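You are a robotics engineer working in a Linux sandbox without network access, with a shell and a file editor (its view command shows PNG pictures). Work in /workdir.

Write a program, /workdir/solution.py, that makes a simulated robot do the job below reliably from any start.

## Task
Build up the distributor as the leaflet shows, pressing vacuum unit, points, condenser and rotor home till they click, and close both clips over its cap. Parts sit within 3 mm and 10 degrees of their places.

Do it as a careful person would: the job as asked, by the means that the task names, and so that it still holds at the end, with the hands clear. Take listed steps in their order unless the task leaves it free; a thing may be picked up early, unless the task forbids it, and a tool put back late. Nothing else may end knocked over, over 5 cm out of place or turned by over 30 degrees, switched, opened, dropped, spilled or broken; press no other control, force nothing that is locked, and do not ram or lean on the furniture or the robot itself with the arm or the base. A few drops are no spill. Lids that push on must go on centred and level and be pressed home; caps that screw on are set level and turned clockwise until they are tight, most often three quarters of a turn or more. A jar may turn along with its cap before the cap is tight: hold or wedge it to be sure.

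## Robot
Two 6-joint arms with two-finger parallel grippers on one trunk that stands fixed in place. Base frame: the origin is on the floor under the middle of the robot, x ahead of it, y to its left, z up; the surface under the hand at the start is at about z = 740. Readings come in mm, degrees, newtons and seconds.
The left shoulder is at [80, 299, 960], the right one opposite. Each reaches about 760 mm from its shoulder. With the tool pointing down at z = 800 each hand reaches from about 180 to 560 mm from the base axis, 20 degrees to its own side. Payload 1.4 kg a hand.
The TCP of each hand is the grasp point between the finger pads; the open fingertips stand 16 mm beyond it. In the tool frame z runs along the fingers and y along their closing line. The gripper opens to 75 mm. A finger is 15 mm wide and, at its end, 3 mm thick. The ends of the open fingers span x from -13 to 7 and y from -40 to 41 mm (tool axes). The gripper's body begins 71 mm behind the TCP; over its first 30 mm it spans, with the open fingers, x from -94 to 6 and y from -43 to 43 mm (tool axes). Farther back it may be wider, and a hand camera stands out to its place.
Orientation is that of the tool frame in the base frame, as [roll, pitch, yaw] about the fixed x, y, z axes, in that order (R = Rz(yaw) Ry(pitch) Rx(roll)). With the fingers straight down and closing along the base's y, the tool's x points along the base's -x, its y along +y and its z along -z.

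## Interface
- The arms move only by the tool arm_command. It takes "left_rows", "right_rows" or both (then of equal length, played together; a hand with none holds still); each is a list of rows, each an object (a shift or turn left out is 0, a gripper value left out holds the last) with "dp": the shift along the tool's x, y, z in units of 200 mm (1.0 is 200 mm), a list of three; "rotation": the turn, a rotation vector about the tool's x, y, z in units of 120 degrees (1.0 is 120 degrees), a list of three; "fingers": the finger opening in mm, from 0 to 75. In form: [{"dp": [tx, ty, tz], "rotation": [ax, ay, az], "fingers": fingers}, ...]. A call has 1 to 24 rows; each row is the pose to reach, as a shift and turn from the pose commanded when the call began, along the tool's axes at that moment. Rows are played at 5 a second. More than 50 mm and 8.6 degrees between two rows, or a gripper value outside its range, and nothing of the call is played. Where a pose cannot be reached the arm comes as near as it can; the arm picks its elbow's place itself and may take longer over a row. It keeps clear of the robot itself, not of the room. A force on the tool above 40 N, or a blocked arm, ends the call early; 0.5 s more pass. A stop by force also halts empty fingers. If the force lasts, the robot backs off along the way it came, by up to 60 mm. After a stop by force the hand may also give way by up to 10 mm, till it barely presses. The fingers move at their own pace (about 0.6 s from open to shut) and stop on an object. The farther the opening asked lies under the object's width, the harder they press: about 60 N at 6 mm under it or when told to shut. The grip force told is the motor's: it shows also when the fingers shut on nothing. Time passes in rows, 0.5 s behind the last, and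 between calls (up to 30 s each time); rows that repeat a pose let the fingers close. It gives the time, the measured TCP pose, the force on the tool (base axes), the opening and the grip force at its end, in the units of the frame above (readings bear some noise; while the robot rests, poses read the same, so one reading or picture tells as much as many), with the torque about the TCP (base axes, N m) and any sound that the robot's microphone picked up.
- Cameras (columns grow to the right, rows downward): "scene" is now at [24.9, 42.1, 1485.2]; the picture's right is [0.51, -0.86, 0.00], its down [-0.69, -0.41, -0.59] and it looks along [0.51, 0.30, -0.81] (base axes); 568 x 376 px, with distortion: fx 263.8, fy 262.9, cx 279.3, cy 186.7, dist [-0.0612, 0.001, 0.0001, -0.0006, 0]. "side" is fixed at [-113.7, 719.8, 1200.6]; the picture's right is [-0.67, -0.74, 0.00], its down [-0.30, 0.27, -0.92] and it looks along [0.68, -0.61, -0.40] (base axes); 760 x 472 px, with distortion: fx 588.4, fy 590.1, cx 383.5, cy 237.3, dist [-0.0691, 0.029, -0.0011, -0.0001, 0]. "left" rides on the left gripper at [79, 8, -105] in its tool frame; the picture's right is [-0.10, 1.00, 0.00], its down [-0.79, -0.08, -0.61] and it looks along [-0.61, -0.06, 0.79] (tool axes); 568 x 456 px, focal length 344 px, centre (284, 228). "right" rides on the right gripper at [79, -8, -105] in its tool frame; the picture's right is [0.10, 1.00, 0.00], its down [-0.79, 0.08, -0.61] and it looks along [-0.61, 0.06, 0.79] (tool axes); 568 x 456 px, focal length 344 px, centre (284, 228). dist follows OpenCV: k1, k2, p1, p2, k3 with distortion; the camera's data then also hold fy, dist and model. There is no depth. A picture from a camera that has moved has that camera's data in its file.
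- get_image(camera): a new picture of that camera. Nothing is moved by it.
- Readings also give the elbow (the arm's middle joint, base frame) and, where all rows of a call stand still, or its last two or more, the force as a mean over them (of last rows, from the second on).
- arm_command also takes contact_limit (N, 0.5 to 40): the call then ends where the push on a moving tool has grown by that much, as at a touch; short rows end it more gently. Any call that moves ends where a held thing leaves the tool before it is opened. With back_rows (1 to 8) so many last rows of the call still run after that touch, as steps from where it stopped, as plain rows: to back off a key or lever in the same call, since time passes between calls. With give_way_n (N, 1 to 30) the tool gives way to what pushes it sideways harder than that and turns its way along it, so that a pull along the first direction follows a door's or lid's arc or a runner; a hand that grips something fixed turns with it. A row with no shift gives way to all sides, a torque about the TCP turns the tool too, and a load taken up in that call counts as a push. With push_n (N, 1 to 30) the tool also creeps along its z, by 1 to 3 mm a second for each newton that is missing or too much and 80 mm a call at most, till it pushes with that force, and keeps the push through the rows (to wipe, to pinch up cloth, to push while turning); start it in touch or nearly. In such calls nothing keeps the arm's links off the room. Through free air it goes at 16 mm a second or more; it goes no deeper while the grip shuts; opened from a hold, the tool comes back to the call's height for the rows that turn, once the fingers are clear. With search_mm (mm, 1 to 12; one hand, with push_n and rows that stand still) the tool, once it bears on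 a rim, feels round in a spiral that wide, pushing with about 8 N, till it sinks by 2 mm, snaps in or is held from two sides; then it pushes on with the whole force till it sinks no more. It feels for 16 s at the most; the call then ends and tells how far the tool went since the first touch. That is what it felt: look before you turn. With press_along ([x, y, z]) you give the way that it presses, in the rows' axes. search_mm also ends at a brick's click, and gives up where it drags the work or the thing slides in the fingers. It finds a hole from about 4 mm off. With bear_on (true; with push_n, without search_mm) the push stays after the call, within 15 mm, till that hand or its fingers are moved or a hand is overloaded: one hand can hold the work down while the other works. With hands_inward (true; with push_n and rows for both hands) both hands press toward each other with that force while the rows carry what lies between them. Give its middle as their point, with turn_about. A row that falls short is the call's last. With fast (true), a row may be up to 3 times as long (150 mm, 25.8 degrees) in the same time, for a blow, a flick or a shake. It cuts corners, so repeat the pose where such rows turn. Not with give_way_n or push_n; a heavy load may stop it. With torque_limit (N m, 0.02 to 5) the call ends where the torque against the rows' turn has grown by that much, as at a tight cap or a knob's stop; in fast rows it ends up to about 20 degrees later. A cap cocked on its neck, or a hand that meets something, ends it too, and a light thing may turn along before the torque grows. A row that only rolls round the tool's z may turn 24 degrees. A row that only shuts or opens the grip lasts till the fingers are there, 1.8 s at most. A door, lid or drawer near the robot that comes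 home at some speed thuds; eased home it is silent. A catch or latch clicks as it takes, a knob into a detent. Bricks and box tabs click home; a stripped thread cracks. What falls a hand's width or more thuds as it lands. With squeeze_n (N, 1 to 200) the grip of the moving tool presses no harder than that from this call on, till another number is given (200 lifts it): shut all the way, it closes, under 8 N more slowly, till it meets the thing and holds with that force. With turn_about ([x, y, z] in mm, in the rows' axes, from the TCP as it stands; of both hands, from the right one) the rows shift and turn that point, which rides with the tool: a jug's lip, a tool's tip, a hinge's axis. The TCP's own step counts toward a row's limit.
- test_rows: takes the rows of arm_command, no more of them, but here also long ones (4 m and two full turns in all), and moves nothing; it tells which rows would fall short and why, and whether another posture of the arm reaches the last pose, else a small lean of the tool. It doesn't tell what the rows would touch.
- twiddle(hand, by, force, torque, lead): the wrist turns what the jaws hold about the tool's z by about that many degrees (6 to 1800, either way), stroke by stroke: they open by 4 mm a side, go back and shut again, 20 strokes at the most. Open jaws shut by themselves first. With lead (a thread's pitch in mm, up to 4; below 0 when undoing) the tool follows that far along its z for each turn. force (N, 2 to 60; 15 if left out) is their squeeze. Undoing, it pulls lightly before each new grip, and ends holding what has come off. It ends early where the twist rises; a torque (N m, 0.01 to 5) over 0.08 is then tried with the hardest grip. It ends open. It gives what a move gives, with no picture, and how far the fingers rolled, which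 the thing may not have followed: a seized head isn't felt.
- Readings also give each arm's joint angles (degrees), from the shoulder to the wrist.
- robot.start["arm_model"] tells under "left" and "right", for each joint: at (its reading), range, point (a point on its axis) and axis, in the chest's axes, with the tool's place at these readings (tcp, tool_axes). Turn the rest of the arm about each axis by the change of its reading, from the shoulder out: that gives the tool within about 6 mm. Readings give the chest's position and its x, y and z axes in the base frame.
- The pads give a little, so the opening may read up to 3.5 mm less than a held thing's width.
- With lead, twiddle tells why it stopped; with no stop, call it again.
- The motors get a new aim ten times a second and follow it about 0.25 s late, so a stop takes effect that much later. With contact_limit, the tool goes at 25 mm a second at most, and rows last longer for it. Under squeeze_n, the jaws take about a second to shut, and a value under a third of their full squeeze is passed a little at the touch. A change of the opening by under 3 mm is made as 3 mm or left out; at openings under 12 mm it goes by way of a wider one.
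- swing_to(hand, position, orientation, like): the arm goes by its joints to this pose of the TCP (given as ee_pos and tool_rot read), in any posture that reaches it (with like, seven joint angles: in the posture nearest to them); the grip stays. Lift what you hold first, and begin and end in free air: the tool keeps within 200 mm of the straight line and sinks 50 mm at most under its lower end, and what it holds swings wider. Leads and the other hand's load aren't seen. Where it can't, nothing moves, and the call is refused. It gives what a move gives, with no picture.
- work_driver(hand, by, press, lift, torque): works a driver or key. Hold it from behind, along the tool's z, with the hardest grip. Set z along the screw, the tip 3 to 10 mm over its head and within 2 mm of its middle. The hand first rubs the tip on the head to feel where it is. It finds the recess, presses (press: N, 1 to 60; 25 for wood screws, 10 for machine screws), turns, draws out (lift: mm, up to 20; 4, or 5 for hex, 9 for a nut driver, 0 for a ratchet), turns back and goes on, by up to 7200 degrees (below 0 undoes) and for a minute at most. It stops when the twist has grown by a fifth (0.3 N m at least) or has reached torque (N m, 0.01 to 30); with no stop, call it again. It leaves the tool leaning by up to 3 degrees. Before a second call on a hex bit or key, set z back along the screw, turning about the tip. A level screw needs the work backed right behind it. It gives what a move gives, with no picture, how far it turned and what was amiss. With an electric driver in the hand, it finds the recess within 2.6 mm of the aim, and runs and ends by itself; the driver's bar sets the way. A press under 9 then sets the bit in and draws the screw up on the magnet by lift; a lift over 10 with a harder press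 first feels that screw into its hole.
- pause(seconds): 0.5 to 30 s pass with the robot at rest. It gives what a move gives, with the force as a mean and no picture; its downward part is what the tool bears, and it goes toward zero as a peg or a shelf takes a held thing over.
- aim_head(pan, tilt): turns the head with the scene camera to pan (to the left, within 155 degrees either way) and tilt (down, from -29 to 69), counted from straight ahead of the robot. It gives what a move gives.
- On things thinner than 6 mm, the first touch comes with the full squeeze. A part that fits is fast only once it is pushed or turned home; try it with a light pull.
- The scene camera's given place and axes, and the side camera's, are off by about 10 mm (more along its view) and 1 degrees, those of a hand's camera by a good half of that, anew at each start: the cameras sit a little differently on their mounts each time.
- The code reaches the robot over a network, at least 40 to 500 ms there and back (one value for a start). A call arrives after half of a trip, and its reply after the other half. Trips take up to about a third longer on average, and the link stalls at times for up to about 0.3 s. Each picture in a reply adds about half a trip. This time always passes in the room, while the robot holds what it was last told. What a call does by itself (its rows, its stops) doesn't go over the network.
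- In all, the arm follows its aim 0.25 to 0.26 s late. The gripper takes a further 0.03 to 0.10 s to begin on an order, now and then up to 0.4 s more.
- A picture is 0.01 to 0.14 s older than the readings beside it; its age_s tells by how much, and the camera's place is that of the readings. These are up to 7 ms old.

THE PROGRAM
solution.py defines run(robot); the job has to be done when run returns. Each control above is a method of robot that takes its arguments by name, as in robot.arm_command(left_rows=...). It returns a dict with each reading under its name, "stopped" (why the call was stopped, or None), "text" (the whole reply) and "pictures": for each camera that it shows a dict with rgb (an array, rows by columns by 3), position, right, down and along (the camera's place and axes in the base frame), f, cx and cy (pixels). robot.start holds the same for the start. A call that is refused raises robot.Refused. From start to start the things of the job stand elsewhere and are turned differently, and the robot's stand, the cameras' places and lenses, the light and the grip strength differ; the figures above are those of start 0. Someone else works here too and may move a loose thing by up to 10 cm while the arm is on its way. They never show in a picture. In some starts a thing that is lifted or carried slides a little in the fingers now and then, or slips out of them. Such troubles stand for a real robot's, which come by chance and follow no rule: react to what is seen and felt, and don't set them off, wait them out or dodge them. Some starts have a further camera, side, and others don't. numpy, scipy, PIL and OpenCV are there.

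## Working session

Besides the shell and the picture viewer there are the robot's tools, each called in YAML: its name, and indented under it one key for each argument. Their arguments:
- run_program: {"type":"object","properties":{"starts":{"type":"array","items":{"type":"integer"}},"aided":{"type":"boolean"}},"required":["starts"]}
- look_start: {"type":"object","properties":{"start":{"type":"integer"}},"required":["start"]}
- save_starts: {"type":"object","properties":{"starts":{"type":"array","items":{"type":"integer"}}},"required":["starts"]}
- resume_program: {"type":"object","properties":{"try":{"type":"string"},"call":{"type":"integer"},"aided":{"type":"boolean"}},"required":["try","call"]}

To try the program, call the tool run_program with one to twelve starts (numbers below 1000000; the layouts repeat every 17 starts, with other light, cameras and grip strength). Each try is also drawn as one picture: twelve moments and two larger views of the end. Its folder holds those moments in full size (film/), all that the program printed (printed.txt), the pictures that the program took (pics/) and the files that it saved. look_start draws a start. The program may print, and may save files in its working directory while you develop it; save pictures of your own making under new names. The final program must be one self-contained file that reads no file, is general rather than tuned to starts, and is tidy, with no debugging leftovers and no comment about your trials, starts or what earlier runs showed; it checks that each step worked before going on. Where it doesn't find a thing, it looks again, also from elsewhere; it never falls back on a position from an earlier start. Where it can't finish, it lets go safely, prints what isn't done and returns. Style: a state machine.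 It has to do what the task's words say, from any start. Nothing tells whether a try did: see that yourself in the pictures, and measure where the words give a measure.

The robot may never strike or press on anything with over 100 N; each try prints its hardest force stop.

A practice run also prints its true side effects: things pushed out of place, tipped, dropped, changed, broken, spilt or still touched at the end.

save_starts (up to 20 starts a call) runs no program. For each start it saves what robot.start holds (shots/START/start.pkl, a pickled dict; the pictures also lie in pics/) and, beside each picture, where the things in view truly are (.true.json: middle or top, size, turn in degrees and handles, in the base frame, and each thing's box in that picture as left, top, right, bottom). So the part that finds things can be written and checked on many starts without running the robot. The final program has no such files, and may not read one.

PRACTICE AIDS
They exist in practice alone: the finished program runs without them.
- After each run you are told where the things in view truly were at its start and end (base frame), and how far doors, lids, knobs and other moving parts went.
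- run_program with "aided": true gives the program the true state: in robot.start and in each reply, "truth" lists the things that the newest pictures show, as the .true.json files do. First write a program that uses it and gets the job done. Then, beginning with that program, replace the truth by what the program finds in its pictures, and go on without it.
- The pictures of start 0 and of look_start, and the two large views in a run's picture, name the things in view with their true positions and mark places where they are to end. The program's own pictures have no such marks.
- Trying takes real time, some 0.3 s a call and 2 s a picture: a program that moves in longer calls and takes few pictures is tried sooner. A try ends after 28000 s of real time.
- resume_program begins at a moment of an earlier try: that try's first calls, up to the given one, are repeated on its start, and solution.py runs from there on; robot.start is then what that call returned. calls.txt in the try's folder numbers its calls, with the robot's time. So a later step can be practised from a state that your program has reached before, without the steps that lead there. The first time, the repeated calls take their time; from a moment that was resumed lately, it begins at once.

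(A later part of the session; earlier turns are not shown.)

```bash
cd /workdir && cat src/f_plan.py
```

```text
# ----------------------------------------------------------------------------------------------
# Planning: room for the hand, routes, viewpoints, grasps and the seats of the parts
# ----------------------------------------------------------------------------------------------

HAND_CORNERS = np.array([[x, side * thick, z] for z, far, thick in zip(FINGER_Z, FINGER_FAR, FINGER_THICK)
                         for x in (far, FINGER_NEAR) for side in (-1, 1)])
CAMERA_MIDDLE, CAMERA_RADIUS = np.array([84, 0, -112]), 25
CAMERA_CORNERS = np.array([[x, y, z] for x, z in ((92, -103), (105, -116)) for y in (-25, 25)])
STAND_FRONT, STAND_TOP = 161, 856


def box_gap(points, low, high):
    return np.linalg.norm(np.maximum(np.maximum(low - points, points - high), 0), axis=1)


def hand_gap(points, opening):
    """The least distance from the hand to points in the tool's axes."""
    x, y, z = points.T
    beside = np.abs(y) - opening / 2
    finger = np.array([np.maximum(0.74 * (np.interp(z, FINGER_Z, FINGER_FAR) - x), x - FINGER_NEAR),
                       np.maximum(-beside, beside - np.interp(z, FINGER_Z, FINGER_THICK)), np.maximum(z - 16, -71 - z)])
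    finger = np.linalg.norm(np.maximum(finger, 0), axis=0) + np.minimum(finger.max(axis=0), 0)
    body = box_gap(points, (-94, -50, -105), (12, 50, -66))
    motor = box_gap(points, (-44, 0, -170), (-44, 0, -105)) - 38
    camera = box_gap(points, (0, -8, CAMERA_MIDDLE[2]), CAMERA_MIDDLE + (0, 8, 0)) - CAMERA_RADIUS
    return float(min(finger.min(), body.min(), motor.min(), camera.min()))


def hand_corners(opening):
    return HAND_CORNERS + np.sign(HAND_CORNERS * [0, 1, 0]) * opening / 2


def bench_gap(tool, opening):
    """The height of the hand's lowest point over the bench."""
    lowest = min((hand_corners(opening) @ tool[2, :3]).min(), CAMERA_MIDDLE @ tool[2, :3] - CAMERA_RADIUS)
    return lowest + tool[2, 3] - TABLE


def stand_gap(arm, joints, opening):
    """The room between the hand and the robot's own stand, as the robot reckons it."""
    x, _, z = carry(link_frames(arm.side, joints)[6], np.vstack([hand_corners(opening), CAMERA_CORNERS])).T
    return np.maximum(x - STAND_FRONT, z - STAND_TOP).min()


def things_gap(things, tool, opening, enough=30):
    """The least distance from the hand to some things; more than enough is not told apart."""
    gap, back = enough, inv(tool)
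    for thing in things:
        if hand_gap(carry(back, thing.middle)[None], opening) < thing.kind.mesh.radius + gap:
            gap = min(gap, hand_gap(carry(back @ thing.frame, thing.kind.cloud), opening))
    return gap


def points_gap(things, points, enough):
    gap = enough
    for thing in things:
        local = carry(inv(thing.frame), points)
        local = local[box_gap(local, thing.kind.mesh.low, thing.kind.mesh.high) < gap]
        if len(local):
            gap = min(gap, thing.kind.tree.query(local, distance_upper_bound=gap)[0].min())
    return gap


def arm_gap(things, arm, joints, opening, floor=0):
    """The room that the arm and its load have at these joint angles."""
    frames = arm.true_frames(joints)
    tool, forearm = frames[6], np.linspace(frames[2, :3, 3], frames[3, :3, 3], 6)
    gap = min(bench_gap(tool, opening) - floor, things_gap(things, tool, opening), stand_gap(arm, joints, opening) - 4,
              points_gap(things, np.vstack([forearm, frames[4, :3, 3]]), 80) - 50)
    if arm.load:
        mesh = arm.load.kind.mesh
        points = carry(tool @ arm.load.frame, mesh.cloud(mesh.radius / 5))
        gap = min(gap, points[:, 2].min() - TABLE - floor, points_gap(things, points, 30))
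    return gap


def raised(arm, tool, height):
    """Joint angles that hold the tool so much higher, drawn in as far as the arm's reach demands."""
    inward = unit((arm.foot - tool[:3, 3]) * [1, 1, 0])
    for drawn in np.arange(0, 2.01, 0.125) * height:
        joints = arm.joints_for(shift(*(height * UP + drawn * inward)) @ tool)
        if joint_room(joints) > 1:
            return joints
    return None


def route(things, arm, goal, floor=0):
    """Joint angles that lead clear of everything to the goal: up, across and down."""
    start, opening = arm.joints, arm.opening
    ends = [(joints, arm.tool_at(joints), arm_gap(things, arm, joints, opening, floor)) for joints in (start, goal)]

    def clear(a, b):
        way = step_between(arm.tool_at(a), arm.tool_at(b))
        for joints in np.linspace(a, b, math.ceil(max(norm(way[:3]) / 15, np.abs(b - a).max() / 5)) + 1)[1:]:
            place = arm.tool_at(joints)[:3, 3]
            needed = min(24, *(min(gap - 2, 5) + 0.15 * max(norm((place - tool[:3, 3]) * [1, 1, 0.3]) - 12, 0)
                               for _, tool, gap in ends))
            if arm_gap(things, arm, joints, opening, floor) < needed:
                return False
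        return True

    cruise = 160 if norm((ends[0][1] - ends[1][1])[:2, 3]) > 60 else 0
    for level in TABLE + np.concatenate([np.arange(cruise, 361, 40), np.arange(cruise - 40, -1, -40)]):
        corners = [joints if tool[2, 3] > level else raised(arm, tool, level - tool[2, 3]) for joints, tool, _ in ends]
        if all(corner is not None for corner in corners):
            path = [start, *corners, goal]
            if clear(*corners) and clear(*path[:2]) and clear(*path[2:]):
                return path[1:]
    return None


def viewpoints(things, arm, point, distance, floor=0):
    """Joint angles from which the arm's camera shows a point clear of the fingers, the best first."""
    found, outward = [], heading(point - arm.foot)
    for turn, tilt in itertools.product(range(-100, 101, 25), (-15, 0, 15, 30, 42)):
        rot = rz(outward + turn) @ ry(-tilt) @ DOWN
        eye = point - distance * rot @ [-sin(19), 0, cos(19)]
        joints = arm.joints_for(pose(rot, eye - rot @ arm.mount[:3, 3]))
        if joint_room(joints) > 4 and arm_gap(things, arm, joints, arm.opening, floor) > 20:
            hidden = points_gap([t for t in things if norm(t.middle - point) > t.kind.mesh.radius],
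                                np.linspace(point, eye, 25)[2:], 15) < 15
            found.append((abs(turn) / 100 + abs(tilt - 5) / 30 + 3 * hidden, joints))
    return sorted(found, key=lambda entry: entry[0])


class Grasp:
    """A way to hold a part: the tool's pose in the part's axes. A firm one will do for seating it."""

    def __init__(self, tool, middle, width, play, cost=0.0, firm=True):
        self.tool, self.middle, self.width, self.play, self.cost, self.firm = tool, middle, width, play, cost, firm
        self.opening, self.shifted = width + 2 * play, False

    def skewed(self, frame):
        """Rougher grasps of the part at a frame, turned about the vertical and leaning sideways."""
        for turn, lean in itertools.product((0, -20, 20), (0, -11, 11, -21, 21)):
            if turn or lean:
                level = np.cross(frame[2, :3], self.tool[:3, 1])
                rot = rotmat(frame[2, :3] * turn) @ rotmat(unit(level) * lean)
                tool = pose(rot, self.middle) @ shift(*-self.middle) @ self.tool
                yield Grasp(tool, self.middle, self.width, self.play + 1, self.cost + abs(turn) / 15 + abs(lean) / 8, False)


def grasps(kind, middle, width, turns, tilts, depths, play=6, cost=0.0, firm=True, axes=LEVEL):
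    """Grasps that come down on a point, closing along y turned about z and tilted about that line."""
    found = []
    for turn, tilt, depth in itertools.product(turns, tilts, depths):
        tool = pose(axes @ rz(turn) @ ry(tilt) @ DOWN, middle) @ shift(-2, 0, -depth)
        if hand_gap(carry(inv(tool), kind.cloud), width + 2 * play) > 0.9:
            found.append(Grasp(tool, np.array(middle, float), width, play, cost + 0.15 * (depth - depths[0]), firm))
    return found


ROUND, HALVES, QUARTERS = range(0, 360, 15), (0, 180), (90, 270)
ALL_TILTS, SOME_TILTS = range(-180, 180, 9), (0, -10, 10, -20, 20, -30, 30, -40, 40, -48, 48)
GRASPS = {
    VACUUM: grasps(VACUUM, (-36.8, 0, 0), 45.6, HALVES, range(-72, 73, 6), (4,), play=8),
    PLATE: grasps(PLATE, (0, 0, 13), 23.2, ROUND, SOME_TILTS, (9, 11, 13), play=4),
    POINTS: grasps(POINTS, (0, 0, 12), 28, QUARTERS, ALL_TILTS, (12.5, 14))
    + grasps(POINTS, (-8.5, 0, 9.5), 13.6, HALVES, ALL_TILTS, (11, 13), cost=1, firm=False)
    + grasps(POINTS, (-8.5, 0, 8.4), 17, HALVES, ALL_TILTS, (11, 13, 14.5), cost=1, firm=False, axes=rx(90)),
    CONDENSER: grasps(CONDENSER, (0, 0, 11), 24, QUARTERS, ALL_TILTS, (12.5, 13.5))
    + grasps(CONDENSER, (0, 0, 8.8), 16.4, HALVES, SOME_TILTS, (11, 13), cost=1, firm=False),
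    SHAFT: grasps(SHAFT, (0, 0, 88), 11.6, ROUND, range(-60, 61, 10), (7, 10), play=4)
    + grasps(SHAFT, (0, 0, 45), 11.8, ROUND, (85, 100, 115, 130, -85, -100, -115, -130), (10,), cost=1, firm=False)
    + grasps(SHAFT, (0, 0, 88), 11.6, ROUND, (70, -70, 80, -80), (10,), play=4, cost=1, firm=False),
    WEIGHT: sum((grasps(WEIGHT, (22 * cos(a), 22 * sin(a), 5.5), 15.3, (a + 90, a + 270), SOME_TILTS, (12, 13.5), 5,
                        abs(a - 40) / 40, 15 < a < 75) for a in (10, 25, 40, 55, 70, 82)), []),
    ROTOR: grasps(ROTOR, (0, 0, 9.5), 24, ROUND, SOME_TILTS, (9, 12)),
    CAP: grasps(CAP, (0, 0, 89), 17.2, ROUND, SOME_TILTS, (3, 8), play=5),
}


class Seat:
    """Where a part belongs on its base and from which way it comes.

    Three distances from there tell where it meets the mouth, where it is surely inside, and
    where it is let go. A part that is turned in stands in its bore already."""

    def __init__(self, kind, base, frames, mouth, inside, let_go=0.0, way=-UP, clicks=False, turned_in=False,
                 tolerance=(2.2, 7.5)):
        self.kind, self.base, self.frames, self.way, self.tolerance = kind, base, frames, np.array(way, float), tolerance
        self.mouth, self.inside, self.let_go, self.clicks, self.turned_in = mouth, inside, let_go, clicks, turned_in


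def turns_at(place, turns):
    return [pose(rz(turn), place) for turn in turns]


SEATS = [
    Seat(VACUUM, HOUSING, [shift(-30.8, 0, 54)], 12.7, 8.5, way=(1, 0, 0), clicks=True),
    Seat(PLATE, HOUSING, [shift(0, 0, 74)], 10, 4),
    Seat(POINTS, PLATE, [shift(0, 25.5, 4)], 4.4, 2.9, clicks=True),
    Seat(CONDENSER, PLATE, turns_at((0, -25.5, 4), HALVES), 4.4, 2.9, clicks=True),
    Seat(SHAFT, HOUSING, turns_at((0, 0, 39.3), ROUND), 52.7, 43, tolerance=(12, 12)),
    Seat(SHAFT, HOUSING, turns_at((0, 0, 33.6), HALVES), 5.7, 2.8, turned_in=True),
    Seat(WEIGHT, SHAFT, turns_at((0, 0, 72), (90,)), 11.3, 8, let_go=5),
    Seat(WEIGHT, SHAFT, turns_at((0, 0, 72), (270,)), 11.3, 8, let_go=5),
    Seat(ROTOR, SHAFT, turns_at((0, 0, 84.3), (270,)), 9.7, 5, clicks=True),
    Seat(CAP, HOUSING, turns_at((0, 0, 78), HALVES), 6, 3),
]


class Move:
    """A part's way from where it lies: the arm, the grasp, and its seat or a stop on the bench."""

    def __init__(self, cost, part, arm, grasp, goal, final):
        self.cost, self.part, self.arm, self.grasp, self.goal, self.final = cost, part, arm, grasp, goal, final


def cheapest(costs, count):
    return dict(sorted(costs.items(), key=lambda item: item[1])[:count])


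class Planner:
    """Finds a grasp that serves both where a part lies and at its seat, or else a stop between."""

    def __init__(self, arms, others, part, seat, base, shunned):
        self.others, self.part, self.seat, self.base, self.shunned = others, part, seat, base, shunned
        self.lying = [thing for thing in others if thing.kind in GRASPS and not thing.aloft]
        self.way = base[:3, :3] @ seat.way
        self.choices = list(itertools.product(arms, GRASPS[part.kind]))

    @staticmethod
    def awkwardness(arm, tool, opening, rise):
        """The cost of a tool pose for an arm that must get there from a rise away."""
        joints = arm.joints_for(tool)
        if joint_room(joints) < 2.5 or joint_room(arm.joints_for(shift(*rise) @ tool)) < 0.5:
            return math.inf
        if tool[0, 3] < 350 and stand_gap(arm, joints, opening) < 12:
            return math.inf
        return ((angle_between(tool[:3, 2], -UP) / 35) ** 2 + max(0, 1 - joint_room(joints) / 15) * 2
                + max(0, 60 - joints[2]) / 25)

    def reachable(self, frame, choices, low=0.8):
        """The cost of those pairs of an arm and a grasp that get at the part over an empty bench."""
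        costs = {}
        for arm, grasp in choices:
            tool = frame @ grasp.tool
            if tool[2, 2] < -0.6 and abs(tool[2, 1]) < 0.4 and bench_gap(tool, grasp.opening) > low:
                lean = abs(tool[2, 1])
                cost = self.awkwardness(arm, tool, grasp.opening, 10 * UP) + grasp.cost + 5 * lean
                if cost < math.inf and (lean < 0.2 or not grasp.firm):
                    costs[arm, grasp] = cost
        return costs

    def room(self, tool, opening, rise, things=None):
        things = self.others if things is None else things
        return min(things_gap(things, shift(*(share * rise)) @ tool, opening, 10) for share in (0, 0.4, 1))

    def distrust(self, arm, grasp):
        """The cost of being like the grasps that have led to setbacks."""
        return 2 * sum(arm is other and norm(step_between(tool, grasp.tool)[3:]) < 22 for other, tool in self.shunned)

    def level_choices(self, up):
        """The pairs of an arm and a grasp that come from above and close level, given the part's upward way."""
        return [(arm, grasp) for arm, grasp in self.choices
                if abs(up @ grasp.tool[:3, 1]) < 0.2 and up @ grasp.tool[:3, 2] < -0.6]

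    def picks(self):
        """The cost of each way to pick the part up, with rough ways only where there is no good one."""
        def roomy(choices):
            costs = {}
            for (arm, grasp), cost in cheapest(self.reachable(frame, choices), 400).items():
                room = self.room(frame @ grasp.tool, grasp.opening, 40 * UP)
                if room > 2:
                    costs[arm, grasp] = cost + (10 - room) / 3 + self.distrust(arm, grasp)
            return costs

        frame = self.part.frame
        level = self.level_choices(frame[2, :3])
        costs = roomy(level)
        if min(costs.values(), default=math.inf) > 5:
            costs.update(roomy((arm, rough) for arm, grasp in level for rough in grasp.skewed(frame)))
        return costs

    def blindness(self, arm, tool, goal):
        """The cost of a poor view of the seat from the camera."""
        camera = shift(*(-self.way * self.seat.mouth)) @ tool @ arm.mount
        mouth = goal[:3, 3] - self.way * self.seat.mouth
        _, down, along = carry(inv(camera), mouth)
        steep = angle_between(mouth - camera[:3, 3], -UP)
        return max(0, -down / along - 0.35) * 25 + max(0, steep - 60) / 10 + max(0, 18 - steep) / 4

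    def seatings(self, choices, enough=12, least_room=0.3):
        """The cheapest moves by which these pairs of an arm and a grasp seat the part."""
        options, rise = [], -self.way * (self.seat.mouth + 12)
        for ((arm, grasp), before), frame in itertools.product(choices.items(), self.seat.frames):
            goal = self.base @ frame
            tool = shift(*(-self.way * self.seat.let_go)) @ goal @ grasp.tool
            if grasp.firm and tool[2, 2] < -0.6 and bench_gap(tool, grasp.opening) > 4:
                cost = before + self.awkwardness(arm, tool, grasp.opening, rise)
                if cost < math.inf:
                    cost += self.blindness(arm, tool, goal)
                    options.append((Move(cost, self.part, arm, grasp, goal, True), tool))
        moves = {}
        for move, tool in sorted(options, key=lambda option: option[0].cost):
            if len(moves) < enough and (move.arm, move.grasp) not in moves:
                room = self.room(tool, move.grasp.width + 2, rise)
                if room > least_room and self.room(tool, move.grasp.opening, 2 * rise, self.lying) > 6 + least_room:
                    move.cost += max(0, 4 - room) / 2
                    moves[move.arm, move.grasp] = move
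        return moves

    def ways_down(self):
        """The turns in which the part may be let go on the bench, each with the one that it comes to rest in."""
        kind = self.part.kind
        now = kind.lying_near(self.part.frame)[:3, :3]
        if kind is SHAFT:
            now = ry(65) @ rz(heading((-now[2, 0], now[2, 1])))
        yield now, now
        for rest in (rest[:3, :3] for rest in kind.rests if kind in (POINTS, CONDENSER, ROTOR)):
            if abs(rest[2] @ now[2]) < 0.5:
                yield rest @ rotmat(unit(np.cross(now[2], rest[2])) * 24), rest

    def relay(self, picks, spots):
        """The move to the stop on the bench from which the seat is best reached, or None."""
        picks, best, resting = cheapest(picks, 50), None, self.part.kind.resting
        for held, rest in self.ways_down():
            seatings = self.seatings({choice: 0 for choice in self.level_choices(rest[2])}, 60)
            for spot, turn in itertools.product(spots, range(0, 360, 30)):
                goal = pose(rz(turn), spot) @ resting(held)
                puts = {choice: cost + picks[choice] for choice, cost in self.reachable(goal, picks, -1).items()}
                if puts:
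                    onward = self.reachable(pose(rz(turn), spot) @ resting(rest), seatings)
                    onward = sorted(cost + seatings[choice].cost for choice, cost in onward.items())
                    onward = np.mean(onward[:4]) if len(onward) > 1 else 20 - 5 * rest[2, 2] + abs(spot[1]) / 100
                    for (arm, grasp), cost in cheapest(puts, 3).items():
                        if ((best is None or cost + onward < best.cost)
                                and self.room(goal @ grasp.tool, grasp.opening, 40 * UP) > 9):
                            best = Move(cost + onward, self.part, arm, grasp, goal, False)
        return best

    def seat_is_open(self):
        """Whether the part and the hand have room at the seat."""
        goal, reach = self.base @ self.seat.frames[0], np.linspace(0, self.seat.mouth + 30, 4)
        passage = np.vstack([carry(goal, self.part.kind.cloud) - out * self.way for out in reach])
        return points_gap(self.lying, passage, 6) > 5 and self.seatings(dict.fromkeys(self.choices, 0), 1)

    def plan(self, spots):
        """The best move for the part, or None."""
        if not self.seat_is_open():
            return None
        picks = self.picks()
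        move = min(self.seatings(picks).values(), key=lambda move: move.cost, default=None)
        if (move is None or move.cost > 7) and not self.seat.turned_in:
            relay = self.relay(picks, spots)
            if relay and (move is None or relay.cost + 4 < move.cost):
                return relay
        return move
```

```bash
cd /workdir && cat src/g_crew.py src/z_dev.py ck.py sim.py
```

```text
# ----------------------------------------------------------------------------------------------
# Moving about and looking
# ----------------------------------------------------------------------------------------------

LOOSE = [CAP, PLATE, SHAFT, VACUUM, ROTOR, BLOCK, POINTS, WEIGHT, WEIGHT, CONDENSER]


def clip_frame(housing, side, angle):
    return housing @ pose(rz(90 - 90 * side)) @ pose(rx(-angle), CLIP_PIVOT)


class Crew:
    """The two arms, of which one works while the other is parked, and what they know of the bench."""

    def __init__(self, robot):
        self.link = Link(robot)
        self.arms = [Arm(self.link, name) for name in ("left", "right")]
        self.world = World(self.arms)
        self.floor, self.working, self.visited = 130, None, []

    @property
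    def housing(self):
        return self.world.find(HOUSING)[0]

    @staticmethod
    def parking(arm):
        return nominal_joints(arm.side, pose(DOWN, (200, 420 * arm.side, 980)))

    def park(self):
        if self.working:
            self.travel(self.working, self.parking(self.working))
            self.working = None

    def travel(self, arm, goal, opening=None):
        """Takes an arm to joint angles on a route clear of everything known."""
        if self.working is not arm:
            self.park()
        self.working = arm
        path = goal is not None and route(self.world.things, arm, goal, self.floor)
        if not path:
            raise Setback(f"the {arm.name} arm finds no route")
        arm.tweak = np.eye(4)
        if not arm.aim_known:
            arm.go(path[:1])
            arm.swing(path[0])
        arm.go(path)
        if opening is not None and abs(arm.opening - opening) > 2:
            arm.set_fingers(opening)

    @staticmethod
    def rise(arm, height):
        joints = raised(arm, arm.tool, height)
        if joints is not None:
            arm.go([joints])

    def look(self, arm):
        view = View(arm, self.link.picture(arm.name))
        if arm.load is None and len(self.world.mounts[arm]) < 5:
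            self.world.measure_mount(view)
        return view

    def look_at(self, point, distance, arms=None, worth=None):
        """Looks at a point from a good place that has not been used for it before."""
        options = []
        for arm in arms or self.arms:
            for cost, joints in viewpoints(self.world.things, arm, point, distance, self.floor):
                repeats = sum(other is arm and np.abs(joints - seen).max() < 12 for other, seen in self.visited[-12:])
                cost += 2 * repeats + 0.5 * (arm is not self.working) + norm(point - arm.foot) / 200
                options.append((cost - (worth(arm, joints) if worth else 0), arm, joints))
        for _, arm, joints in sorted(options, key=lambda option: option[0])[:6]:
            if arm is not self.working or route(self.world.things, arm, joints, self.floor):
                self.travel(arm, joints)
                self.visited.append((arm, joints))
                return self.look(arm)
        return None

    def sweep(self, interest, limit):
        """Yields views of the bench that go where the interest is greatest and use it up."""
        interest = interest.astype(np.float32)
        for _ in range(limit):
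            smooth = cv2.GaussianBlur(interest, (0, 0), 40 / GRID_PACE)
            point = GRID[np.unravel_index(smooth.argmax(), smooth.shape)]
            interest *= 1 - 0.6 * (np.linalg.norm(GRID - point, axis=2) < 70)
            view = self.look_at(point, 350) or self.look_at(point, 430)
            if view:
                yield view
                interest *= 1 - 0.8 * self.shown(view)

    def shown(self, view):
        """The part of the grid that a view shows well."""
        self.world.cover(view)
        return cv2.erode(view.shows(GRID)[1].astype(np.uint8), np.ones((13, 13), np.uint8))

    def bench(self):
        """The part of the grid that belongs to the job: round the housing and not under the leaflet."""
        x, y, _ = np.moveaxis(carry(inv(self.housing.frame), GRID), -1, 0)
        behind, beside, _ = np.moveaxis(carry(inv(self.world.find(LEAFLET)[0].frame), GRID), -1, 0)
        return (np.abs(x) < 250) & (np.abs(y) < 470) & ((behind < 0) | (np.abs(beside) > 210))

    def spot(self, view, kinds, region, anyhow=False):
        """Adds the things of these kinds that a view shows in a region to the map."""
        for kind in kinds:
            self.world.cover(view)
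            rests = kind.rests if anyhow or kind is SHAFT else kind.rests[:2 if kind is POINTS else 1]
            fits = [self.world.identify(view, kind, point, rests) for point in self.world.spots(view, kind, region)]
            fits = [fit for fit in fits if fit and fit.convincing]
            if fits:
                self.world.add(view, kind, max(fits, key=lambda fit: fit.score))

    def missing(self, kinds):
        return [kind for index, kind in enumerate(kinds) if kinds[:index].count(kind) >= len(self.world.find(kind))]

    def find_housing(self):
        ahead = (GRID[..., 0] > 320) & (np.linalg.norm(GRID[..., :2], axis=2) < 680)
        for view in self.sweep(ahead * np.exp(-(GRID[..., 1] / 400) ** 2) * (GRID[..., 0] < 560), 16):
            self.spot(view, [HOUSING], ahead)
            if self.world.find(HOUSING):
                return view
        raise Setback("the housing was not found")

    def calibrate(self, arm):
        """Looks at the housing from the places that tell most about an arm's errors."""
        def worth(_, joints):
            slopes = self.world.slopes_to(arm, joints, self.housing) / VIEW_NOISE[:, None]
            return 0.5 * np.linalg.slogdet(np.eye(6) + slopes @ self.world.covariance @ slopes.T)[1]

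        views = []
        for _ in range(7):
            view = (self.look_at(self.housing.middle, 250, [arm], worth)
                    or self.look_at(self.housing.middle, 400, [arm], worth))
            if view and self.world.track(view, self.housing):
                views.append(view)
            if view is None or len(views) == 4:
                break
        return views

    def survey(self):
        """Finds the housing, learns the arms' errors by it, and finds the leaflet and the parts."""
        self.world, self.working = World(self.arms), None
        for arm in sorted(self.arms, key=lambda arm: -arm.side * arm.tool[1, 3]):
            arm.swing(self.parking(arm))
        views = [self.find_housing()]
        self.world.things.append(Thing(LEAFLET, self.housing.frame @ shift(110, 0, 0)))
        for arm in sorted(self.arms, key=lambda arm: arm is not self.working):
            views += self.calibrate(arm)
        self.housing.anchor(np.eye(6) * 0.02 ** 2)
        self.world.things += [Thing(CLIP, clip_frame(self.housing.frame, side, CLIP_OPEN)) for side in (1, -1)]
        self.world.place_leaflet(views)
        interest = self.bench().astype(float)
        for view in views:
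            self.spot(view, self.missing(LOOSE), self.bench())
            interest *= 1 - 0.8 * self.shown(view)
        for count, view in enumerate(self.sweep(interest, 20)):
            views.append(view)
            self.study(view, self.missing(LOOSE), self.bench(), anyhow=count > 9)
            if not self.missing(LOOSE):
                break
        self.world.place_leaflet(views)
        self.floor = 0

    def study(self, view, kinds, region, anyhow):
        """Measures the large things that a view shows and looks for those that are missing."""
        for kind in (HOUSING, CAP, PLATE):
            for thing in self.world.find(kind):
                self.world.track(view, thing)
        self.spot(view, kinds, region, anyhow)


# ---------------------------------------------------------------- development only
import pickle, sys, os, time, collections
np.set_printoptions(precision=2, suppress=True, linewidth=200)
LOG = open('log.txt', 'w', buffering=1)
DEV = dict(calls=0, pics=0, truth={}, t=0.0)
def note(*a): print(f"[{DEV['calls']} t{DEV['t']:.0f} p{DEV['pics']}]", *[np.round(x, 2) if isinstance(x, (float, np.ndarray)) else x for x in a], file=LOG)
class Tap:
    def __init__(s, robot): s.r = robot; s.start = robot.start; s.Refused = robot.Refused; s.f = open('tape.pkl', 'wb'); pickle.dump(('start', {}, dict(robot.start)), s.f)
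    def __getattr__(s, name):
        def f(**k):
            r = getattr(s.r, name)(**k); DEV['calls'] += 1; DEV['t'] = r.get('t', DEV['t']); DEV['pics'] += name == 'get_image'
            pickle.dump((name, k, {a: b for a, b in r.items() if a != 'pictures' or name == 'get_image'}), s.f); s.f.flush()
            if 'truth' in r: DEV['truth'] = r['truth']
            if name == 'get_image': DEV['rgb'] = r['pictures'][k['camera']]['rgb']
            if name != 'get_image':
                extra = [l for l in r['text'].split('\n') if not l.startswith(('left', 'right', 't:', 'chest', 'head'))]
                if r['stopped'] or r.get('heard') or 'out of reach' in r['text']: note('TEXT', r['stopped'], r.get('heard'), [l for l in extra if 'reach' in l], [l for l in r['text'].split('\n') if 'out of reach' in l])
            return r
        return f
_pinit = Picture.__init__
def pinit(s, d): _pinit(s, d); s.raw = d['rgb']; s.no = DEV['pics']; s.call = DEV['calls']
Picture.__init__ = pinit
os.makedirs('fits', exist_ok=True); FITS = open('fits.pkl', 'wb')
def shot(fit, label, size=220):
    pic = fit.picture; u = pic.project(carry(fit.frame, fit.mesh.points)); c = (u.min(0) + u.max(0)) / 2; h = (u.max(0) - u.min(0)).max() / 2 * 1.3 + 8; z = size / (2 * h)
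    M = np.array([[-z, 0, size / 2 + z * c[0]], [0, -z, size / 2 + z * c[1]]]); im = cv2.warpAffine(np.ascontiguousarray(pic.raw[:, :, ::-1]), M, (size, size), flags=cv2.INTER_CUBIC)
    for p in fit.outline().pixels[::1 if z > 1.5 else 2]: cv2.circle(im, tuple(np.round((M @ [*p, 1]) * 8).astype(int)), 3, (0, 0, 255), -1, cv2.LINE_AA, 3)
    for k, t in enumerate((f'p{pic.no} {label}', f'{fit.support:.2f} {fit.colour:.2f} {fit.shown:.2f}')):
        cv2.putText(im, t, (2, 12 + 13 * k), 0, .42, (0, 0, 0), 3); cv2.putText(im, t, (2, 12 + 13 * k), 0, .42, (0, 255, 255), 1)
    nm = lambda m: next((k.name for k in KINDS.values() if k.mesh is m), None) or float(m.points[1, 1] * 2 - 4)
    pickle.dump(dict(pic=pic.no, call=pic.call, kind=nm(fit.mesh), frame=fit.frame, others=[(nm(m), f) for m, f in fit.others], label=label, support=fit.support, colour=fit.colour, shown=fit.shown), FITS); FITS.flush()
    DEV['n'] = DEV.get('n', 0) + 1; cv2.imwrite(f"fits/{DEV['n']:03d}_p{pic.no:03d}_{label.replace(' ', '_')}.png", im)
_record = World.record
def record(s, view, thing, fit):
    before = step_between(inv(view.camera) @ thing.frame, fit.frame); _record(s, view, thing, fit); shot(fit, thing.kind.name[:6])
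    note('  saw', view.arm.name[0], thing.kind.name, f'{fit.support:.2f} {fit.colour:.2f} {fit.shown:.2f}', 'at', thing.middle, 'miss', before, 'noise', view.noise, view.arm.slack[0])
World.record = record

def noted(s, view, fit):
    shot(fit, 'held'); L = view.arm.load; F = view.arm.mount @ fit.frame
    note('  held', L.kind.name, f'{fit.support:.2f} {fit.colour:.2f} {fit.shown:.2f}', 'vs prior', step_between(np.eye(4), F @ inv(L.prior)), 'open', view.arm.opening)
World.noted = noted
def truth_of(kind):
    KN = {WEIGHT: 'advance weight', PLATE: 'breaker plate', POINTS: 'breaker points', CONDENSER: 'condenser', CAP: 'distributor cap', SHAFT: 'distributor shaft', ROTOR: 'rotor', VACUUM: 'vacuum unit', CLIP: 'spring clip'}
    T = DEV['truth']; T = T.get('things', []) if isinstance(T, dict) else T
    return [(t['centre'], t.get('yaw'), t.get('tilt')) for t in T if KN[kind] in t['name']]
def miss_of(s): a = s.move.arm; return s.base_frame(s.seat)[:3, :3].T @ (a.tool @ a.load.frame - s.goal)[:3, 3]
_sight = Job.sight
def sight(s, with_assembly=True):
    _sight(s, with_assembly); a = s.move.arm
    if not with_assembly: return
    note('  SIGHT miss', miss_of(s), 'rot', step_between(s.goal, a.tool @ a.load.frame)[3:].round(1), 'F', a.force, 'truth', truth_of(s.seat.kind))
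Job.sight = sight
_push = Job.push
def push(s, out, *forces):
    _push(s, out, *forces); note('  push', forces[0], 'miss', miss_of(s), 'F', s.move.arm.force, 'clicks', s.link.clicks)
Job.push = push
_wiggle = Job.wiggle
def wiggle(s, *a):
    b = miss_of(s); _wiggle(s, *a); note('  wiggle', b.round(1), '->', miss_of(s).round(1), 'F', s.move.arm.force)
Job.wiggle = wiggle
_glide = Arm.glide
def glide(s, goal, *a, **k):
    _glide(s, goal, *a, **k); note('    glide', (s.tool - goal)[:3, 3].round(1), 'lag', (s.aim - s.joints - s.burden()).round(1))
Arm.glide = glide
KINDS = {k.name: k for k in globals().values() if isinstance(k, Kind)}
def freeze(o, memo):
    import copy
    if id(o) in memo: return memo[id(o)]
    if isinstance(o, Kind): return ('@kind', o.name)
    if isinstance(o, (Tap, Picture, Mesh)): return None
    if isinstance(o, np.ndarray): return None if o.dtype == np.uint8 and o.size > 50000 else o
    if isinstance(o, collections.Counter): return ('@counter', dict(o))
    if isinstance(o, list): r = memo[id(o)] = []; r += [freeze(x, memo) for x in o]; return r
    if isinstance(o, tuple): return tuple(freeze(x, memo) for x in o)
    if isinstance(o, dict): return ('@dict', [(freeze(k, memo), freeze(v, memo)) for k, v in o.items()])
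    if globals().get(type(o).__name__) is type(o):
        r = memo[id(o)] = {'@class': type(o).__name__}; r.update({k: freeze(v, memo) for k, v in vars(o).items() if k not in ('readings', 'robot')}); return r
    return o
def thaw(o, memo):
    if id(o) in memo: return memo[id(o)]
    if isinstance(o, list): r = memo[id(o)] = []; r += [thaw(x, memo) for x in o]; return r
    if isinstance(o, tuple):
        if len(o) == 2 and isinstance(o[0], str) and o[0].startswith('@'):
            return KINDS[o[1]] if o[0] == '@kind' else collections.Counter(o[1]) if o[0] == '@counter' else {thaw(k, memo): thaw(v, memo) for k, v in o[1]}
        return tuple(thaw(x, memo) for x in o)
    if isinstance(o, dict):
        r = memo[id(o)] = object.__new__(globals()[o['@class']]); vars(r).update({k: thaw(v, memo) for k, v in o.items() if k != '@class'}); return r
    return o
os.makedirs('ck', exist_ok=True)
def checkpoint(job, state):
    rd = {k: v for k, v in job.link.readings.items() if k != 'pictures'}
    pickle.dump((freeze(job, {}), state.__name__, {k: DEV[k] for k in ('calls', 'pics')}, rd), open(f"ck/{DEV['calls']}.pkl", 'wb'))
def restore(robot, run, call):
    import glob
    frozen, name, dev, rd = pickle.load(open(glob.glob(f'/workdir/runs/{run}*/ck/{call}.pkl')[0], 'rb')); DEV.update(dev)
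    job = thaw(frozen, {}); job.link.robot = robot; job.link.readings = rd
    for k, v in vars(Job(type('R', (), dict(start=rd)))).items(): vars(job).setdefault(k, v)
    for a in job.arms:
        for k, v in vars(Arm(job.link, a.name)).items(): vars(a).setdefault(k, v)
    if job.move: vars(job.move).setdefault('part', job.part); vars(job.move.grasp).setdefault('shifted', False)
    return job, getattr(job, {'approach': 'choose', 'close_clips': 'choose'}.get(name, name))
def describe(job, state):
    m = job.move; txt = ''
    if state.__name__ in ('approach', 'line_up', 'set_down') and m:
        tl = lambda F: round(angle_between((F @ m.grasp.tool)[:3, 2], -UP) * -np.sign((F @ m.grasp.tool)[2, 0]))
        txt = f"{job.part.kind.name} {m.arm.name} tilt {tl(job.part.frame)}/{tl(m.goal)} w{m.grasp.width} cost {m.cost:.1f} final {m.final} from {job.part.middle} to {m.goal[:3, 3]}"
    note('STATE', state.__name__, txt)

def gallery(job, n=5):
    """extra close views of the assembly"""
    used = []
    def worth(arm, joints):
        cam = arm.tool_at(joints) @ arm.mount; d = unit(cam[:3, 3] - point)
        return min([angle_between(d, u) for u in used] + [50]) / 8
    for k in range(n):
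        point = carry(job.housing.frame, (-25 if job.step == 1 else 0, 0, 65 if job.step < 3 else 90))
        v = job.look_at(point, 175 if k % 2 == 0 else 210, None, worth) or job.look_at(point, 240, None, worth)
        if v:
            used.append(unit(v.camera[:3, 3] - point))
            for t in [job.housing] + job.seated: job.world.track(v, t)

_track = World.track
def track(s, view, thing):
    ok = _track(s, view, thing)
    if not ok:
        fit = s.fit(view, thing)
        if fit and fit.slide().shown >= 0.12: fit.settle(); note('  NOT SEEN', thing.kind.name, f'{fit.support:.2f} {fit.colour:.2f} {fit.shown:.2f}'); shot(fit, 'not')
    return ok
World.track = track
"""load a checkpoint offline: from ck import *; job=load(RUN,CALL)"""
import os,sys,glob
os.makedirs('/tmp/off',exist_ok=True); _cwd=os.getcwd(); os.chdir('/tmp/off')
for _f in sorted(glob.glob('/workdir/src/[a-h]_*.py'))+['/workdir/src/z_dev.py']: exec(compile(open(_f).read(),_f,'exec'),globals())
LOG=sys.stdout
def load(run,call): return restore(None,run,call)[0]
def tape(run):
    f=open(glob.glob(f'/workdir/runs/{run}*/tape.pkl')[0],'rb'); out=[]
    while True:
        try: out.append(pickle.load(f))
        except EOFError: return out
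from ck import *
import json
os.chdir('/workdir')
KN={'advance weight':WEIGHT,'breaker plate':PLATE,'breaker points':POINTS,'condenser':CONDENSER,'distributor cap':CAP,'distributor shaft':SHAFT,'rotor':ROTOR,'vacuum unit':VACUUM}
def layout(s):
    th={}
    for f in glob.glob(f'shots/{s}/pics/*.true.json'):
        for t in json.load(open(f))['things']: th[t['name'],tuple(t['centre'])]=t
    return list(th.values())
def build(s,rng):
    d=pickle.load(open(f'shots/{s}/start.pkl','rb')); job=Job(type('R',(),dict(start=d))); w=job.world; L=layout(s); job.floor=0
    l=[np.array(t['pivot']) for t in L if t['name']=='left spring clip'][0]; r=[np.array(t['pivot']) for t in L if t['name']=='right spring clip'][0]
    H=pose(rz(heading(l-r)-90),(*((l+r)/2)[:2],TABLE)); w.things+=[Thing(HOUSING,H)]+[Thing(CLIP,clip_frame(H,k,75)) for k in(1,-1)]
    lf=[t for t in L if 'distributor leaflet' in t['name']]
    w.things.append(Thing(LEAFLET,pose(rz(lf[0]['yaw']+90),(*lf[0]['centre'][:2],TABLE))@shift(-96,0,0) if lf else H@shift(150,0,0)))
    for t in L:
        if t['name'] in KN:
            k=KN[t['name']]; yaw=t['yaw']+90 if k not in(ROTOR,WEIGHT) else t['yaw']
            w.things.append(Thing(k,pose(rz(yaw+(rng.choice([0,180]) if k in(SHAFT,POINTS) else 0)),(*t['centre'][:2],TABLE))@k.rests[1 if k is SHAFT and t['tilt']<10 else 0]))
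    return job,H
if __name__=='__main__':
  for s in map(int,sys.argv[1:]):
    job,H=build(s%17,np.random.default_rng(s)); w=job.world; out=[]; T=time.time()
    for k in job.missing([k for k in LOOSE if k is not BLOCK]): out.append('no '+k.name); w.things.append(Thing(k,H@shift(-80,330-60*len(out),0)@k.rests[0]))
    while True:
        try: st=job.choose().__name__
        except Setback as e: out.append(f'FAIL {e}'); break
        if st=='close_clip':
            for side in (1,-1): a,l,r=job.plan_clip(side); out.append(f'clip{a.name[0].upper()}{l}/{r}')
            break
        if st!='approach': out.append(st); break
        m=job.move; part=m.part
        tl=lambda F:f"{angle_between((F@m.grasp.tool)[:3,2],-UP)*np.sign((F@m.grasp.tool)[2,0]*-1):.0f}"
        room=things_gap(job.others(part),part.frame@m.grasp.tool,m.grasp.opening)
        out.append(f"{part.kind.name[:4]}:{m.arm.name[0].upper()}{tl(part.frame)}/{tl(m.goal)}"+('' if m.grasp in GRASPS[part.kind] else '*')+(f'r{room:.0f}' if room<6 else '')+(f'({m.cost:.0f})' if m.final else '>')+('' if raised(m.arm,job.grasp_pose(0),HOVER) is not None else 'NOHOVER'))
        w.things.remove(part); part=Thing(part.kind,m.goal if m.final else part.kind.lying_near(m.goal)); w.things.append(part)
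        if m.final:
            job.step+=1; job.tries=0
            if job.step!=5: job.seated.append(part)
    print(s,f'{time.time()-T:.0f}s',' '.join(out),flush=True)
```

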